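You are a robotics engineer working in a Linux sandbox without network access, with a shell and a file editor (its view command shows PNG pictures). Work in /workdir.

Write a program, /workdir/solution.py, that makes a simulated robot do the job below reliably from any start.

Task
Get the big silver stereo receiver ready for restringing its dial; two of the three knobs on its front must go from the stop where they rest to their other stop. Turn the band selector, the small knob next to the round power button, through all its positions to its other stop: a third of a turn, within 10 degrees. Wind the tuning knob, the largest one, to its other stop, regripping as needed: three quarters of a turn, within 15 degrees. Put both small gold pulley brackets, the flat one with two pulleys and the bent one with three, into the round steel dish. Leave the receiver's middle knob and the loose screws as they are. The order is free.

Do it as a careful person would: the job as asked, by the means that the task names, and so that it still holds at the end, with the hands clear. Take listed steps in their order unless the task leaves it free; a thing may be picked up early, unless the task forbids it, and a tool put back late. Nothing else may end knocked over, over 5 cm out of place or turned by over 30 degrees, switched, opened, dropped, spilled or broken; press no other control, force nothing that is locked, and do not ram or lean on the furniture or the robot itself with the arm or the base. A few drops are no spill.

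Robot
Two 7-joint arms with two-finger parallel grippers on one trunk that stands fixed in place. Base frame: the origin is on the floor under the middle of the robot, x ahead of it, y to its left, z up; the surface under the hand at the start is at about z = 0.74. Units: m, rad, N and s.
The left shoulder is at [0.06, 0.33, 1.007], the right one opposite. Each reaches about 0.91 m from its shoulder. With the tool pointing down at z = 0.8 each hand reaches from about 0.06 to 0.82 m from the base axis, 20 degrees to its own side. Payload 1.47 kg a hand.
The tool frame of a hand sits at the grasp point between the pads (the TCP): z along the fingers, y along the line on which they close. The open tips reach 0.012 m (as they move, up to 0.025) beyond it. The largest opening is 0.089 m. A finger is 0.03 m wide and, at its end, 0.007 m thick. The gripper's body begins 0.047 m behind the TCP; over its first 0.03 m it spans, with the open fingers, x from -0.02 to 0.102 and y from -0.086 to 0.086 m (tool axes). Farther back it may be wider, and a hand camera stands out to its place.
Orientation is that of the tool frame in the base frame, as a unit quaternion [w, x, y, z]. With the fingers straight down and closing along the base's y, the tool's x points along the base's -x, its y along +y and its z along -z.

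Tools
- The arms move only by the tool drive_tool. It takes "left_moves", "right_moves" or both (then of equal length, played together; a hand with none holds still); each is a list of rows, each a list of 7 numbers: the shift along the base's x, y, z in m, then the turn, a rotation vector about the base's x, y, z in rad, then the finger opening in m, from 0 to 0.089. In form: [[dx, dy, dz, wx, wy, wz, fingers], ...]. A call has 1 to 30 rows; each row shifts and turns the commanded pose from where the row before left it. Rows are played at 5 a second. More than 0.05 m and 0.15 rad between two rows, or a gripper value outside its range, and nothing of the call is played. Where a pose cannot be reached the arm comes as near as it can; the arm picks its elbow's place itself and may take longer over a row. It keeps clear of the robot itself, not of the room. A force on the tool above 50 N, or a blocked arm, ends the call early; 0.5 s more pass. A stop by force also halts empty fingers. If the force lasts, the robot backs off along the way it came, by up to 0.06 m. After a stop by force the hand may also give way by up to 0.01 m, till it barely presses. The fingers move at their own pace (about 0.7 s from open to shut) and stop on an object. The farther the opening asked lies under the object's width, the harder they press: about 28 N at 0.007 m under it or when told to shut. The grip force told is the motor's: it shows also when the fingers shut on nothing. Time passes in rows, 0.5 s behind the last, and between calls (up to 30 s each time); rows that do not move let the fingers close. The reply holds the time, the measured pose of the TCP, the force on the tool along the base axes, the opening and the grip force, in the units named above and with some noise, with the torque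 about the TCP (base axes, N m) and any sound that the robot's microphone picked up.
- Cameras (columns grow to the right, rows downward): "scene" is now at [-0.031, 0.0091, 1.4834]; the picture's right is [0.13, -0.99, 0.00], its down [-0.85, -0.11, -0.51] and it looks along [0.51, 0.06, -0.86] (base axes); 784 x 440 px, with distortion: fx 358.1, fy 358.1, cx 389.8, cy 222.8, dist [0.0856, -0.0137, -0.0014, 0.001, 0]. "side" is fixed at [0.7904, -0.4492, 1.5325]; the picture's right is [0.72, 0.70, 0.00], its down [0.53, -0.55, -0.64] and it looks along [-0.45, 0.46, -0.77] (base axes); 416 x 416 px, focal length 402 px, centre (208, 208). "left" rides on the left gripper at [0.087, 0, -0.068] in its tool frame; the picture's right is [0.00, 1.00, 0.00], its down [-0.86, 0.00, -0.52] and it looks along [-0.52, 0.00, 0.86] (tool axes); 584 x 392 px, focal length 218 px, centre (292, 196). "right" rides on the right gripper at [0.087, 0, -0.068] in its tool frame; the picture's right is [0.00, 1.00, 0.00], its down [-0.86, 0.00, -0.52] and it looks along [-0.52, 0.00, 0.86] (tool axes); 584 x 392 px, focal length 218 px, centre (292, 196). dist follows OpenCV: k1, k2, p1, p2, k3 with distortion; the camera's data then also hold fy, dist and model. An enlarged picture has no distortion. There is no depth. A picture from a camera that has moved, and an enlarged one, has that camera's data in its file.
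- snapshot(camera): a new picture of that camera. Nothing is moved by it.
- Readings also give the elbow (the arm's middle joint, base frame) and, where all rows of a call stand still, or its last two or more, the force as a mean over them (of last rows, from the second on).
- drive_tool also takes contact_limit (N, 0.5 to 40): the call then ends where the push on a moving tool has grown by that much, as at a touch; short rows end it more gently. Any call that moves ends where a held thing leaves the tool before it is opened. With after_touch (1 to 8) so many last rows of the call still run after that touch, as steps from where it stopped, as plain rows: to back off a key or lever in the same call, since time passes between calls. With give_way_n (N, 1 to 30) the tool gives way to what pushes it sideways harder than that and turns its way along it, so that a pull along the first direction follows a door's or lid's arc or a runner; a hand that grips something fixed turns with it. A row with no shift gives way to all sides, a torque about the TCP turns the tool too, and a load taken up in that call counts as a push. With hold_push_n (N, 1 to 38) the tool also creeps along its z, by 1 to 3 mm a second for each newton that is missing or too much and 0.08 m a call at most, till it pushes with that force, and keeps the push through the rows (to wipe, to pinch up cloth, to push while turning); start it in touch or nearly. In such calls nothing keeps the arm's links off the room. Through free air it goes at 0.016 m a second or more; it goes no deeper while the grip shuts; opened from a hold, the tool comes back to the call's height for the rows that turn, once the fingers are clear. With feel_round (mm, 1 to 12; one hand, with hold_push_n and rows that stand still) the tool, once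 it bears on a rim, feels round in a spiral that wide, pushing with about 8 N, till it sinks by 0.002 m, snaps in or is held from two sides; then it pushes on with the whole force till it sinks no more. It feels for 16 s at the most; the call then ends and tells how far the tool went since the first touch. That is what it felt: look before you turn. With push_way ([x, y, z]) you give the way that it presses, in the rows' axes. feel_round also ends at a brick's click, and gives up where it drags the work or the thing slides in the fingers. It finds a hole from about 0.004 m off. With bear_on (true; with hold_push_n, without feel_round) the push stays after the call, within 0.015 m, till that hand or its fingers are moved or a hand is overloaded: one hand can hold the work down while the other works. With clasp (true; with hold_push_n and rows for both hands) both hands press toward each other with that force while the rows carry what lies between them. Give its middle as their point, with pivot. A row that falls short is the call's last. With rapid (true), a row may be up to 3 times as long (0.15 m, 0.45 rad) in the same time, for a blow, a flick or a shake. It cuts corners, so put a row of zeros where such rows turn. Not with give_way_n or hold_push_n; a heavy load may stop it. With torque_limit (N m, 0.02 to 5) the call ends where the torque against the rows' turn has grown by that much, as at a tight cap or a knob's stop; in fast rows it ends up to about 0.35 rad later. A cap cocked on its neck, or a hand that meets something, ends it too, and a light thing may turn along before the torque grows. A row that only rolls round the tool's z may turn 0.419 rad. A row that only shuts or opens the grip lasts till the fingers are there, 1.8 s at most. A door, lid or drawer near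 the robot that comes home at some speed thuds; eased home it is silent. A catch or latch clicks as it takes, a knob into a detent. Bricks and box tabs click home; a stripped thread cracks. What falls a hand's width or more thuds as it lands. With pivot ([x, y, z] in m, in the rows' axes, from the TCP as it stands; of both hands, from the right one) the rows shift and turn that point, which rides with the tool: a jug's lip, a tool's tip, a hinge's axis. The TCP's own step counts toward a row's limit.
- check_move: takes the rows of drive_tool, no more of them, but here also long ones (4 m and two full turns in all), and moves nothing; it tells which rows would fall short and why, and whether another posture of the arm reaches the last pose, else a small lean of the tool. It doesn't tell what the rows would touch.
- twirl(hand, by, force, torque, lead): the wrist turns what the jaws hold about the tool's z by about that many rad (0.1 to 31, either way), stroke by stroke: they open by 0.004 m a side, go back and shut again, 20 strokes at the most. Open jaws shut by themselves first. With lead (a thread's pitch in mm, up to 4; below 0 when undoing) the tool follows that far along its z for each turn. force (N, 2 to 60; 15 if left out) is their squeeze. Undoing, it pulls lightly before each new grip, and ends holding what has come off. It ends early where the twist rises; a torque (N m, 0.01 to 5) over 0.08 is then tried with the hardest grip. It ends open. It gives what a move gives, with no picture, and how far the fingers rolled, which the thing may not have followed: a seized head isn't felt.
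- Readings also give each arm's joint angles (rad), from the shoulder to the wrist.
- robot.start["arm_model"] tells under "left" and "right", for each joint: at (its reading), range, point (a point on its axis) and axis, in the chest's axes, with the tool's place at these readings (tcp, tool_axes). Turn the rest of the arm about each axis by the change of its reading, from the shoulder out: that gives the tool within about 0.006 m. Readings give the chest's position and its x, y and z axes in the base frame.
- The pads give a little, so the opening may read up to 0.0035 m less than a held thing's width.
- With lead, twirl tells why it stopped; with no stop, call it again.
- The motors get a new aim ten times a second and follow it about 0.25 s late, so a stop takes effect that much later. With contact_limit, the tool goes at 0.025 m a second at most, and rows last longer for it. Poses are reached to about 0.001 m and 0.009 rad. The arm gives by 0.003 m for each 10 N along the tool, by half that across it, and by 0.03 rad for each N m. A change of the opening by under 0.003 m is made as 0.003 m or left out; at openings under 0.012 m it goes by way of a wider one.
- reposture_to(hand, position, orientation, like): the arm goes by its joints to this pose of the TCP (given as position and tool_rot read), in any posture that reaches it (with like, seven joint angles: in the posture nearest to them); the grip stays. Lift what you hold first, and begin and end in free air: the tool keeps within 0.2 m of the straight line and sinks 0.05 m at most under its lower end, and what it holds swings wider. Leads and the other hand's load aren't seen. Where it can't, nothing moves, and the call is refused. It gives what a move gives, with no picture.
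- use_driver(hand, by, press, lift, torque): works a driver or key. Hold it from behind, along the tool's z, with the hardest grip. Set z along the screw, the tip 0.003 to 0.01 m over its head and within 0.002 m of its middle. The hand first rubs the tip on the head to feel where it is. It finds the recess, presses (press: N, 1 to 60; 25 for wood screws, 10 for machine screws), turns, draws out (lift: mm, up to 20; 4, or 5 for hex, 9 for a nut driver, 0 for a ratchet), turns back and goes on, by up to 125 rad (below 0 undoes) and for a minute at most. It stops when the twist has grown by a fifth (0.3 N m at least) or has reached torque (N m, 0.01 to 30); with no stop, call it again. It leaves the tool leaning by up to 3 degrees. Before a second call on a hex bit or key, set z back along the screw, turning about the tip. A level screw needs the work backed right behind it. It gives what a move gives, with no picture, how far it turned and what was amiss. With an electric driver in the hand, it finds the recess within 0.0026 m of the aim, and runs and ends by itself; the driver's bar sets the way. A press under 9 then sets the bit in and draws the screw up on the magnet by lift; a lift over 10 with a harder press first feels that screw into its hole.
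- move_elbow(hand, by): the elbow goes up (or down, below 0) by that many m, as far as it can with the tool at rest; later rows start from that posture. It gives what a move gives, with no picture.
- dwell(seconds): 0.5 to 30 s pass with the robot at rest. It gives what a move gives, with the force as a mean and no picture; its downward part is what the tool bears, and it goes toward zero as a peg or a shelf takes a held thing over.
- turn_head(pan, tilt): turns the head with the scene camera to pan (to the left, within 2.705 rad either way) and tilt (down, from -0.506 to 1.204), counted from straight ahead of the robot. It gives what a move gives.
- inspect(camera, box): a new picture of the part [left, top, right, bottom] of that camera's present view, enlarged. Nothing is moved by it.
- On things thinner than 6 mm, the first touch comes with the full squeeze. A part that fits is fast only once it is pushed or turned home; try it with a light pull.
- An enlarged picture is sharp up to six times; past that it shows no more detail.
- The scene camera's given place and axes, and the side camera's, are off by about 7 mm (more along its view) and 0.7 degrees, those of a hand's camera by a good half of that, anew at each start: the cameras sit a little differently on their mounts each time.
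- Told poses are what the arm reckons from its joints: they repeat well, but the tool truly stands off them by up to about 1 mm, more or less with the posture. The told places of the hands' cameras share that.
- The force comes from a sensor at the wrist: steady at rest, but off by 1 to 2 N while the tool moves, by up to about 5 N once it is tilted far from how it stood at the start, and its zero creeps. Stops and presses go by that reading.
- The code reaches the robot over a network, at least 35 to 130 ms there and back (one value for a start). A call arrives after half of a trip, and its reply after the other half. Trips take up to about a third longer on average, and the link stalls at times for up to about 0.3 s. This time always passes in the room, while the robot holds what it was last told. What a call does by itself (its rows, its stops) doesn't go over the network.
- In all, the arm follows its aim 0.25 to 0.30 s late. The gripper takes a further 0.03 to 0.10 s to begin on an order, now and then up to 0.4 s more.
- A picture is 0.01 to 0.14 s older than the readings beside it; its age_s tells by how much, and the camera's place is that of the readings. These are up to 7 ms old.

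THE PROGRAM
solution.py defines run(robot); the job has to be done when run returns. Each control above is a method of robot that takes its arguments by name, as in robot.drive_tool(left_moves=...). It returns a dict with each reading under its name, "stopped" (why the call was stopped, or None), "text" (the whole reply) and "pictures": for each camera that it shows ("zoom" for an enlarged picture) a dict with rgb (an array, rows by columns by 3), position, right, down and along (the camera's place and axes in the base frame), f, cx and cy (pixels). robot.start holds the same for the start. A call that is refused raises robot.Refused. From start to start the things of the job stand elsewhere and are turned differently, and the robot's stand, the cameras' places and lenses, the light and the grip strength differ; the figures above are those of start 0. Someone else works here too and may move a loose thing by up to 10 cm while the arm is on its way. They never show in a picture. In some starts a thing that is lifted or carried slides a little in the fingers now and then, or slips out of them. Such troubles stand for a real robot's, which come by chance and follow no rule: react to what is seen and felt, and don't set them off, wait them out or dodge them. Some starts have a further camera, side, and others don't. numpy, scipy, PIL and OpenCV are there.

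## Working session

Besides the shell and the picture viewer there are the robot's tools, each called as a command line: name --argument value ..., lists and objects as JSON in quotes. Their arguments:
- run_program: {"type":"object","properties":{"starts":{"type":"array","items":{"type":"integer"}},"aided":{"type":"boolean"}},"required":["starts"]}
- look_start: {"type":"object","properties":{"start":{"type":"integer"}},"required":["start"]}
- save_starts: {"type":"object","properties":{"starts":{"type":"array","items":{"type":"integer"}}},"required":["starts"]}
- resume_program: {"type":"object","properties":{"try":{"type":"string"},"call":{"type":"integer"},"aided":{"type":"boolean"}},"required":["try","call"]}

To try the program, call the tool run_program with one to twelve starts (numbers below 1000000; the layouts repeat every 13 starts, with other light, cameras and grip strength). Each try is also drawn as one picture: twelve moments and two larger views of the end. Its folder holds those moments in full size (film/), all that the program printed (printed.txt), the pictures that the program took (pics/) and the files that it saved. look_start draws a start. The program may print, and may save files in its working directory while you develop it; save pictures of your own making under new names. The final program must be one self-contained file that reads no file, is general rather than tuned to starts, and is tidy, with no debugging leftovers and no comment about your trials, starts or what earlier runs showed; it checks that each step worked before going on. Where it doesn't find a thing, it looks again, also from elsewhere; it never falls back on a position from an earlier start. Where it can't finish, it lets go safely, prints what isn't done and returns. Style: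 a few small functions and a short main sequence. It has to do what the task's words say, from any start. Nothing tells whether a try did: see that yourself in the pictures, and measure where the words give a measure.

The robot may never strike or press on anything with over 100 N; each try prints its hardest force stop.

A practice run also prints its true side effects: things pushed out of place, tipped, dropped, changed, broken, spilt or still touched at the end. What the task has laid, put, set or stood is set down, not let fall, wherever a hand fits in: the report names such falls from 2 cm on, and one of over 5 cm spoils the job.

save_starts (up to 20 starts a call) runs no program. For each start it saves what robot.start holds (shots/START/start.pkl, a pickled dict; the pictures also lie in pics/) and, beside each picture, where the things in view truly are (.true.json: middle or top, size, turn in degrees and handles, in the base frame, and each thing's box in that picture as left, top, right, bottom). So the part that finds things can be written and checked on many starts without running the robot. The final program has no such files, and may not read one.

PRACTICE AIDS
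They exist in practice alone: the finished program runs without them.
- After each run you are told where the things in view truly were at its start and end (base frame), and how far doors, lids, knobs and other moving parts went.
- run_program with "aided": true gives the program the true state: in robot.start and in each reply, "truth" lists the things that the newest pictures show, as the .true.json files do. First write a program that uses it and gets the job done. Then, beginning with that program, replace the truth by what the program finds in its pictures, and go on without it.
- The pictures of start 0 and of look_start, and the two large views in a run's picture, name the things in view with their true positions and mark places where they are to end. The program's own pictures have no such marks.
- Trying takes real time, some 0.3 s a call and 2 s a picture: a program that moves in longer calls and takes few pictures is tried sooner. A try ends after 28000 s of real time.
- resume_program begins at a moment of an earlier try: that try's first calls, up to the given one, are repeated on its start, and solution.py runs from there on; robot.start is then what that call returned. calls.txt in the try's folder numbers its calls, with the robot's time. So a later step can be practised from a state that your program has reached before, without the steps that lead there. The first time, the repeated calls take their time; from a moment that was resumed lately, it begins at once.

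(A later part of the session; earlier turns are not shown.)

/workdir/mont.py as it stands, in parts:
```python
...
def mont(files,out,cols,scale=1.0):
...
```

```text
truly, at the end (base frame, m): receiver band knob middle [0.688, 0.246, 0.79], turned to 120.0 degrees (shut 0.0, open 120.0); receiver tuning knob middle [0.753, 0.083, 0.804], turned to 269.3 degrees (shut 0.0, open 270.0); three pulley bracket middle [0.359, 0.224, 0.767], turned -149.0 degrees; steel parts dish middle [0.352, 0.246, 0.761], turned 64.0 degrees; two pulley bracket middle [0.345, 0.265, 0.76], turned -39.0 degrees; parts scale tare button middle [0.364, 0.545, 0.759], slid to -0.0 (shut 0.0, open 0.002); dial cord pulley middle [0.331, 0.265, 0.763], turned to -25.3 degrees (shut 0.0, open 360.0); dial cord pulley middle [0.365, 0.275, 0.763], turned to -2.6 degrees (shut 0.0, open 360.0); parts scale middle [0.45, 0.6, 0.749], turned -90.0 degrees; dial cord pulley middle [0.357, 0.232, 0.77], turned to -14.8 degrees (shut 0.0, open 360.0); dial cord pulley middle [0.364, 0.225, 0.761], turned to 0.0 degrees (shut 0.0, open 360.0); dial cord pulley middle [0.378, 0.233, 0.758], turned to 4.0 degrees (shut 0.0, open 360.0); sorting tray middle [0.578, -0.435, 0.75], turned -90.0 degrees; cross screwdriver middle [0.555, 0.26, 0.755], turned -82.0 degrees
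truly, parts that move: receiver band knob turns from 0 (shut) to 120 (open) degrees: 0 at the start, 0 to 120 on the way, 120 at the end; receiver tuning knob turns from 0 (shut) to 270 (open) degrees: 0 at the start, 0 to 269.3 on the way, 269.3 at the end; dial cord pulley turns from 0 (shut) to 360 (open) degrees: -0 at the start, -0 to -0 on the way, -0 at the end; receiver power button slides from 0 (shut) to 2 (open) mm: -0 at the start, -0 to -0 on the way, -0 at the end; receiver volume knob turns from 0 (shut) to 270 (open) degrees: 0 at the start, 0 to 0 on the way, 0 at the end; parts scale tare button slides from 0 (shut) to 2 (open) mm: -0 at the start, -0 to -0 on the way, -0 at the end; dial cord pulley turns from 0 (shut) to 360 (open) degrees: -0 at the start, -0 to -0 on the way, -0 at the end; dial cord pulley turns from 0 (shut) to 360 (open) degrees: -0 at the start, -0 to -0 on the way, -0 at the end
Done.

start 12019: the program ran to its end; ended at 251 s after 181 calls; force stops 0; side effects: none; picture: runs/016_start12019/film.png
truly, at the start (base frame, m): receiver band knob middle [0.688, 0.196, 0.79], turned to 0.0 degrees (shut 0.0, open 120.0); receiver tuning knob middle [0.753, 0.033, 0.804], turned to 0.0 degrees (shut 0.0, open 270.0); three pulley bracket middle [0.614, -0.315, 0.753], turned 121.0 degrees; steel parts dish middle [0.341, -0.055, 0.761], turned -60.0 degrees; two pulley bracket middle [0.584, 0.048, 0.746], turned -162.0 degrees; parts scale tare button middle [0.364, 0.495, 0.759], slid to -0.0 (shut 0.0, open 0.002); parts scale middle [0.45, 0.55, 0.749], turned -90.0 degrees; snapped dial cord middle [0.597, -0.196, 0.751]; dial pointer carriage middle [0.588, -0.071, 0.747], turned -86.0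 degrees; dial cord pulley middle [0.623, -0.313, 0.756], turned to -0.0 degrees (shut 0.0, open 360.0)
truly, at the end (base frame, m): receiver band knob middle [0.688, 0.196, 0.79], turned to 120.0 degrees (shut 0.0, open 120.0); receiver tuning knob middle [0.753, 0.033, 0.804], turned to 269.5 degrees (shut 0.0, open 270.0); three pulley bracket middle [0.332, -0.076, 0.767], turned 163.0 degrees; steel parts dish middle [0.341, -0.055, 0.761], turned -60.0 degrees; two pulley bracket middle [0.353, -0.034, 0.76], turned 103.0 degrees; parts scale tare button middle [0.364, 0.495, 0.759], slid to -0.0 (shut 0.0, open 0.002); parts scale middle [0.45, 0.55, 0.749], turned -90.0 degrees; sorting tray middle [0.578, -0.485, 0.75], turned -90.0 degrees
truly, parts that move: receiver band knob turns from 0 (shut) to 120 (open) degrees: 0 at the start, 0 to 120 on the way, 120 at the end; receiver tuning knob turns from 0 (shut) to 270 (open) degrees: 0 at the start, 0 to 269.5 on the way, 269.5 at the end; parts scale tare button slides from 0 (shut) to 2 (open) mm: -0 at the start, -0 to -0 on the way, -0 at the end; dial cord pulley turns from 0 (shut) to 360 (open) degrees: -0 at the start, -0 to -0 on the way, -0 at the end; receiver power button slides from 0 (shut) to 2 (open) mm: -0 at the start, -0 to -0 on the way, -0 at the end; dial cord pulley turns from 0 (shut) to 360 (open) degrees: -0 at the start, -0 to -0 on the way, -0 at the end; dial cord pulley turns from 0 (shut) to 360 (open) degrees: -0 at the start, -0 to -0 on the way, -0 at the end; receiver volume knob turns from 0 (shut) to 270 (open) degrees: 0 at the start, 0 to 0 on the way, 0 at the end
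Done.

start 13021: the program ran to its end; ended at 234 s after 183 calls; force stops 0; side effects: none; picture: runs/016_start13021/film.png
truly, at the start (base frame, m): receiver band knob middle [0.638, 0.246, 0.79], turned to 0.0 degrees (shut 0.0, open 120.0); receiver tuning knob middle [0.703, 0.083, 0.804], turned to 0.0 degrees (shut 0.0, open 270.0); three pulley bracket middle [0.656, -0.163, 0.753], turned -52.0 degrees; steel parts dish middle [0.337, 0.046, 0.761], turned 52.0 degrees; two pulley bracket middle [0.476, 0.091, 0.746], turned 0.0 degrees; receiver power button middle [0.602, 0.355, 0.79], slid to -0.0 (shut 0.0, open 0.002); cross screwdriver middle [0.505, 0.26, 0.755], turned -82.0 degrees; pliers middle [0.572, 0.303, 0.748], turned 105.0 degrees; snapped dial cord middle [0.547, -0.146, 0.751]; dial cord spring middle [0.564, -0.127, 0.742], turned -19.0 degrees; dial pointer carriage middle [0.538, -0.021, 0.747], turned -86.0 degrees; snapped dial cord middle [0.6, -0.148, 0.748]; dial cord pulley middle [0.648, -0.166, 0.756], turned to -0.0 degrees (shut 0.0, open 360.0); receiver volume knob middle [0.668, 0.172, 0.79], turned to 0.0 degrees (shut 0.0, open 270.0); dial cord pulley middle [0.465, 0.081, 0.749], turned to -0.0 degrees (shut 0.0, open 360.0); dial cord pulley middle [0.486, 0.11, 0.749], turned to -0.0 degrees (shut 0.0, open 360.0)
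truly, at the end (base frame, m): receiver band knob middle [0.638, 0.246, 0.79], turned to 120.0 degrees (shut 0.0, open 120.0); receiver tuning knob middle [0.703, 0.083, 0.804], turned to 270.0 degrees (shut 0.0, open 270.0); three pulley bracket middle [0.335, 0.025, 0.767], turned 12.0 degrees; steel parts dish middle [0.337, 0.046, 0.761], turned 52.0 degrees; two pulley bracket middle [0.338, 0.064, 0.76], turned -69.0 degrees; parts scale tare button middle [0.314, 0.545, 0.759], slid to -0.0 (shut 0.0, open 0.002); parts scale middle [0.4, 0.6, 0.749], turned -90.0 degrees; sorting tray middle [0.528, -0.435, 0.75], turned -90.0 degrees; cross screwdriver middle [0.505, 0.26, 0.755], turned -82.0 degrees; receiver power button middle [0.602, 0.355, 0.79], slid to -0.0 (shut 0.0, open 0.002); pulled tuning knob middle [0.53, -0.7, 0.749], turned -90.0 degrees; pliers middle [0.572, 0.303, 0.748], turned 105.0 degrees
truly, parts that move: receiver band knob turns from 0 (shut) to 120 (open) degrees: 0 at the start, 0 to 120 on the way, 120 at the end; receiver tuning knob turns from 0 (shut) to 270 (open) degrees: 0 at the start, 0 to 270 on the way, 270 at the end; receiver power button slides from 0 (shut) to 2 (open) mm: -0 at the start, -0 to -0 on the way, -0 at the end; dial cord pulley turns from 0 (shut) to 360 (open) degrees: -0 at the start, -0 to -0 on the way, -0 at the end; receiver volume knob turns from 0 (shut) to 270 (open) degrees: 0 at the start, 0 to 0 on the way, 0 at the end; dial cord pulley turns from 0 (shut) to 360 (open) degrees: -0 at the start, -0 to -0 on the way, -0 at the end; dial cord pulley turns from 0 (shut) to 360 (open) degrees: -0 at the start, -0 to -0 on the way, -0 at the end; parts scale tare button slides from 0 (shut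) to 2 (open) mm: -0 at the start, -0 to -0 on the way, -0 at the end
Done.

start 14023: the program ran to its end; ended at 235 s after 182 calls; force stops 0; side effects: none; picture: runs/016_start14023/film.png
truly, at the start (base frame, m): receiver band knob middle [0.638, 0.246, 0.79], turned to 0.0 degrees (shut 0.0, open 120.0); receiver tuning knob middle [0.703, 0.083, 0.804], turned to 0.0 degrees (shut 0.0, open 270.0); three pulley bracket middle [0.495, -0.262, 0.753], turned -178.0 degrees; steel parts dish middle [0.353, -0.103, 0.761], turned -137.0 degrees; two pulley bracket middle [0.504, 0.035, 0.746], turned -61.0 degrees; cross screwdriver middle [0.505, 0.26, 0.755], turned -82.0 degrees; receiver power button middle [0.602, 0.355, 0.79], slid to -0.0 (shut 0.0, open 0.002); pliers middle [0.572, 0.303, 0.748], turned 105.0 degrees; dial cord pulley middle [0.498, -0.254, 0.756], turned to -0.0 degrees (shut 0.0, open 360.0); dial cord pulley middle [0.491, 0.041, 0.749], turned to -0.0 degrees (shut 0.0, open 360.0); snapped dial cord middle [0.547, -0.146, 0.751]; receiver volume knob middle [0.668, 0.171, 0.79], turned to 0.0 degrees (shut 0.0, open 270.0); dial cord pulley middle [0.527, 0.037, 0.749], turned to -0.0 degrees (shut 0.0, open 360.0); dial pointer carriage middle [0.538, -0.021, 0.747], turned -86.0 degrees; parts scale tare button middle [0.314, 0.545, 0.759], slid to -0.0 (shut 0.0, open 0.002)
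truly, at the end (base frame, m): receiver band knob middle [0.638, 0.246, 0.79], turned to 120.0 degrees (shut 0.0, open 120.0); receiver tuning knob middle [0.703, 0.083, 0.804], turned to 269.6 degrees (shut 0.0, open 270.0); three pulley bracket middle [0.347, -0.125, 0.767], turned 168.0 degrees; steel parts dish middle [0.353, -0.103, 0.761], turned -137.0 degrees; two pulley bracket middle [0.36, -0.082, 0.76], turned -75.0 degrees; parts scale tare button middle [0.314, 0.545, 0.759], slid to -0.0 (shut 0.0, open 0.002); parts scale middle [0.4, 0.6, 0.749], turned -90.0 degrees; sorting tray middle [0.528, -0.435, 0.75], turned -90.0 degrees; cross screwdriver middle [0.505, 0.26, 0.755], turned -82.0 degrees; receiver power button middle [0.602, 0.355, 0.79], slid to -0.0 (shut 0.0, open 0.002); pulled tuning knob middle [0.53, -0.7, 0.749], turned -90.0 degrees; dial cord pulley middle [0.352, -0.128, 0.761], turned to 0.1 degrees (shut 0.0, open 360.0); dial cord pulley middle [0.367, -0.132, 0.758], turned to 0.0 degrees (shut 0.0, open 360.0); dial cord pulley middle [0.351, -0.118, 0.77], turned to 21.9 degrees (shut 0.0, open 360.0); pliers middle [0.572, 0.303, 0.748], turned 105.0 degrees
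truly, parts that move: receiver band knob turns from 0 (shut) to 120 (open) degrees: 0 at the start, 0 to 120 on the way, 120 at the end; receiver tuning knob turns from 0 (shut) to 270 (open) degrees: 0 at the start, 0 to 269.6 on the way, 269.6 at the end; receiver power button slides from 0 (shut) to 2 (open) mm: -0 at the start, -0 to -0 on the way, -0 at the end; dial cord pulley turns from 0 (shut) to 360 (open) degrees: -0 at the start, -0 to -0 on the way, -0 at the end; dial cord pulley turns from 0 (shut) to 360 (open) degrees: -0 at the start, -0 to -0 on the way, -0 at the end; receiver volume knob turns from 0 (shut) to 270 (open) degrees: 0 at the start, 0 to 0 on the way, 0 at the end; dial cord pulley turns from 0 (shut) to 360 (open) degrees: -0 at the start, -0 to -0 on the way, -0 at the end; parts scale tare button slides from 0 (shut) to 2 (open) mm: -0 at the start, -0 to -0 on the way, -0 at the end
Done.

start 15025: the program ran to its end; ended at 255 s after 188 calls; force stops 0; side effects: none; picture: runs/016_start15025/film.png
truly, at the start (base frame, m): receiver band knob middle [0.638, 0.246, 0.79], turned to 0.0 degrees (shut 0.0, open 120.0); receiver tuning knob middle [0.703, 0.083, 0.804], turned to 0.0 degrees (shut 0.0, open 270.0); three pulley bracket middle [0.541, -0.209, 0.753], turned -92.0 degrees; steel parts dish middle [0.351, 0.05, 0.761], turned 19.0 degrees; two pulley bracket middle [0.492, 0.043, 0.746], turned -149.0 degrees; cross screwdriver middle [0.505, 0.26, 0.755], turned -82.0 degrees; receiver power button middle [0.602, 0.355, 0.79], slid to -0.0 (shut 0.0, open 0.002); dial cord pulley middle [0.494, 0.02, 0.749], turned to -0.0 degrees (shut 0.0, open 360.0); pliers middle [0.572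, 0.303, 0.748], turned 105.0 degrees; dial cord pulley middle [0.497, 0.056, 0.749], turned to -0.0 degrees (shut 0.0, open 360.0); snapped dial cord middle [0.547, -0.146, 0.751]; dial cord pulley middle [0.533, -0.206, 0.756], turned to -0.0 degrees (shut 0.0, open 360.0); dial pointer carriage middle [0.538, -0.021, 0.747], turned -86.0 degrees; receiver volume knob middle [0.668, 0.172, 0.79], turned to 0.0 degrees (shut 0.0, open 270.0); snapped dial cord middle [0.6, -0.148, 0.748]
truly, at the end (base frame, m): receiver band knob middle [0.638, 0.246, 0.79], turned to 120.0 degrees (shut 0.0, open 120.0); receiver tuning knob middle [0.703, 0.083, 0.804], turned to 269.7 degrees (shut 0.0, open 270.0); three pulley bracket middle [0.359, 0.03, 0.767], turned -151.0 degrees; steel parts dish middle [0.351, 0.05, 0.761], turned 19.0 degrees; two pulley bracket middle [0.343, 0.069, 0.764], turned -60.0 degrees; parts scale tare button middle [0.314, 0.545, 0.759], slid to -0.0 (shut 0.0, open 0.002); parts scale middle [0.4, 0.6, 0.749], turned -90.0 degrees; sorting tray middle [0.528, -0.435, 0.75], turned -90.0 degrees; cross screwdriver middle [0.505, 0.26, 0.755], turned -82.0 degrees; receiver power button middle [0.602, 0.355, 0.79], slid to -0.0 (shut 0.0, open 0.002); pulled tuning knob middle [0.53, -0.7, 0.749], turned -90.0 degrees; pliers middle [0.572, 0.303, 0.748], turned 105.0 degrees
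truly, parts that move: receiver band knob turns from 0 (shut) to 120 (open) degrees: 0 at the start, 0 to 120 on the way, 120 at the end; receiver tuning knob turns from 0 (shut) to 270 (open) degrees: 0 at the start, 0 to 269.7 on the way, 269.7 at the end; receiver power button slides from 0 (shut) to 2 (open) mm: -0 at the start, -0 to -0 on the way, -0 at the end; dial cord pulley turns from 0 (shut) to 360 (open) degrees: -0 at the start, -0 to -0 on the way, -0 at the end; dial cord pulley turns from 0 (shut) to 360 (open) degrees: -0 at the start, -0 to -0 on the way, -0 at the end; dial cord pulley turns from 0 (shut) to 360 (open) degrees: -0 at the start, -0 to -0 on the way, -0 at the end; receiver volume knob turns from 0 (shut) to 270 (open) degrees: 0 at the start, 0 to 0 on the way, 0 at the end; parts scale tare button slides from 0 (shut) to 2 (open) mm: -0 at the start, -0 to -0 on the way, -0 at the end
Done.

start 16027: the program ran to its end; ended at 251 s after 183 calls; force stops 0; side effects: none; picture: runs/016_start16027/film.png
truly, at the start (base frame, m): receiver band knob middle [0.638, 0.246, 0.79], turned to 0.0 degrees (shut 0.0, open 120.0); receiver tuning knob middle [0.703, 0.083, 0.804], turned to 0.0 degrees (shut 0.0, open 270.0); three pulley bracket middle [0.527, -0.244, 0.753], turned 112.0 degrees; steel parts dish middle [0.358, 0.003, 0.761], turned -162.0 degrees; two pulley bracket middle [0.497, 0.035, 0.746], turned 37.0 degrees; dial cord pulley middle [0.536, -0.244, 0.756], turned to -0.0 degrees (shut 0.0, open 360.0); cross screwdriver middle [0.505, 0.26, 0.755], turned -82.0 degrees; snapped dial cord middle [0.547, -0.146, 0.751]; dial cord pulley middle [0.492, 0.057, 0.749], turned to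 -0.0 degrees (shut 0.0, open 360.0); dial cord pulley middle [0.493, 0.021, 0.749], turned to -0.0 degrees (shut 0.0, open 360.0); receiver volume knob middle [0.668, 0.171, 0.79], turned to 0.0 degrees (shut 0.0, open 270.0); receiver power button middle [0.602, 0.355, 0.79], slid to -0.0 (shut 0.0, open 0.002); pliers middle [0.572, 0.303, 0.748], turned 105.0 degrees; dial pointer carriage middle [0.538, -0.021, 0.747], turned -86.0 degrees; sorting tray middle [0.528, -0.435, 0.75], turned -90.0 degrees; stereo receiver middle [0.781, 0.26, 0.812], turned -68.0 degrees
truly, at the end (base frame, m): receiver band knob middle [0.638, 0.246, 0.79], turned to 120.0 degrees (shut 0.0, open 120.0); receiver tuning knob middle [0.703, 0.083, 0.804], turned to 269.7 degrees (shut 0.0, open 270.0); three pulley bracket middle [0.357, -0.025, 0.767], turned -175.0 degrees; steel parts dish middle [0.358, 0.003, 0.761], turned -162.0 degrees; two pulley bracket middle [0.364, 0.027, 0.76], turned 108.0 degrees; parts scale tare button middle [0.314, 0.545, 0.759], slid to -0.0 (shut 0.0, open 0.002); parts scale middle [0.4, 0.6, 0.749], turned -90.0 degrees; sorting tray middle [0.528, -0.435, 0.75], turned -90.0 degrees; cross screwdriver middle [0.505, 0.26, 0.755], turned -82.0 degrees; receiver power button middle [0.602, 0.355, 0.79], slid to -0.0 (shut 0.0, open 0.002); pulled tuning knob middle [0.53, -0.7, 0.749], turned -90.0 degrees; pliers middle [0.572, 0.303, 0.748], turned 105.0 degrees
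truly, parts that move: receiver band knob turns from 0 (shut) to 120 (open) degrees: 0 at the start, 0 to 120 on the way, 120 at the end; receiver tuning knob turns from 0 (shut) to 270 (open) degrees: 0 at the start, 0 to 269.7 on the way, 269.7 at the end; dial cord pulley turns from 0 (shut) to 360 (open) degrees: -0 at the start, -0 to -0 on the way, -0 at the end; dial cord pulley turns from 0 (shut) to 360 (open) degrees: -0 at the start, -0 to -0 on the way, -0 at the end; dial cord pulley turns from 0 (shut) to 360 (open) degrees: -0 at the start, -0 to -0 on the way, -0 at the end; receiver volume knob turns from 0 (shut) to 270 (open) degrees: 0 at the start, 0 to 0 on the way, 0 at the end; receiver power button slides from 0 (shut) to 2 (open) mm: -0 at the start, -0 to -0 on the way, -0 at the end; parts scale tare button slides from 0 (shut) to 2 (open) mm: -0 at the start, -0 to -0 on the way, -0 at the end
Done.
```

```bash
cd /workdir; cmp solution.py runs/016_start5005/solution.py && echo same; cat runs/016*/printed.txt | sort | uniq -c; python3 - <<'E'
import glob,cv2,sys
sys.path.insert(0,'/workdir'); from mont import mont
ims=[]
for D in sorted(glob.glob('runs/016_*'),key=lambda d:int(d.split('start')[1])):
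    f=sorted(glob.glob(D+'/pics/*zoom*.png'))[-1]; im=cv2.resize(cv2.imread(f),(584,392)); cv2.putText(im,D.split('start')[1],(5,30),0,1,(255,0,0),2); ims.append(im)
mont(ims,'/workdir/v/a.png',4,0.5)
E
```

```text
same
     12 Done.
```

View /workdir/v/a.png

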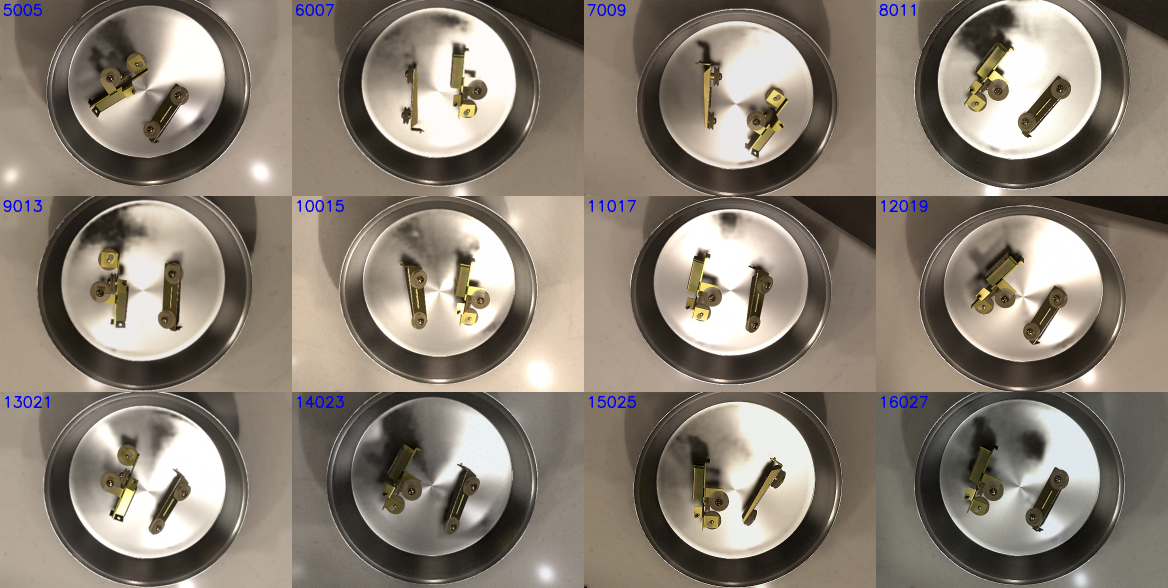

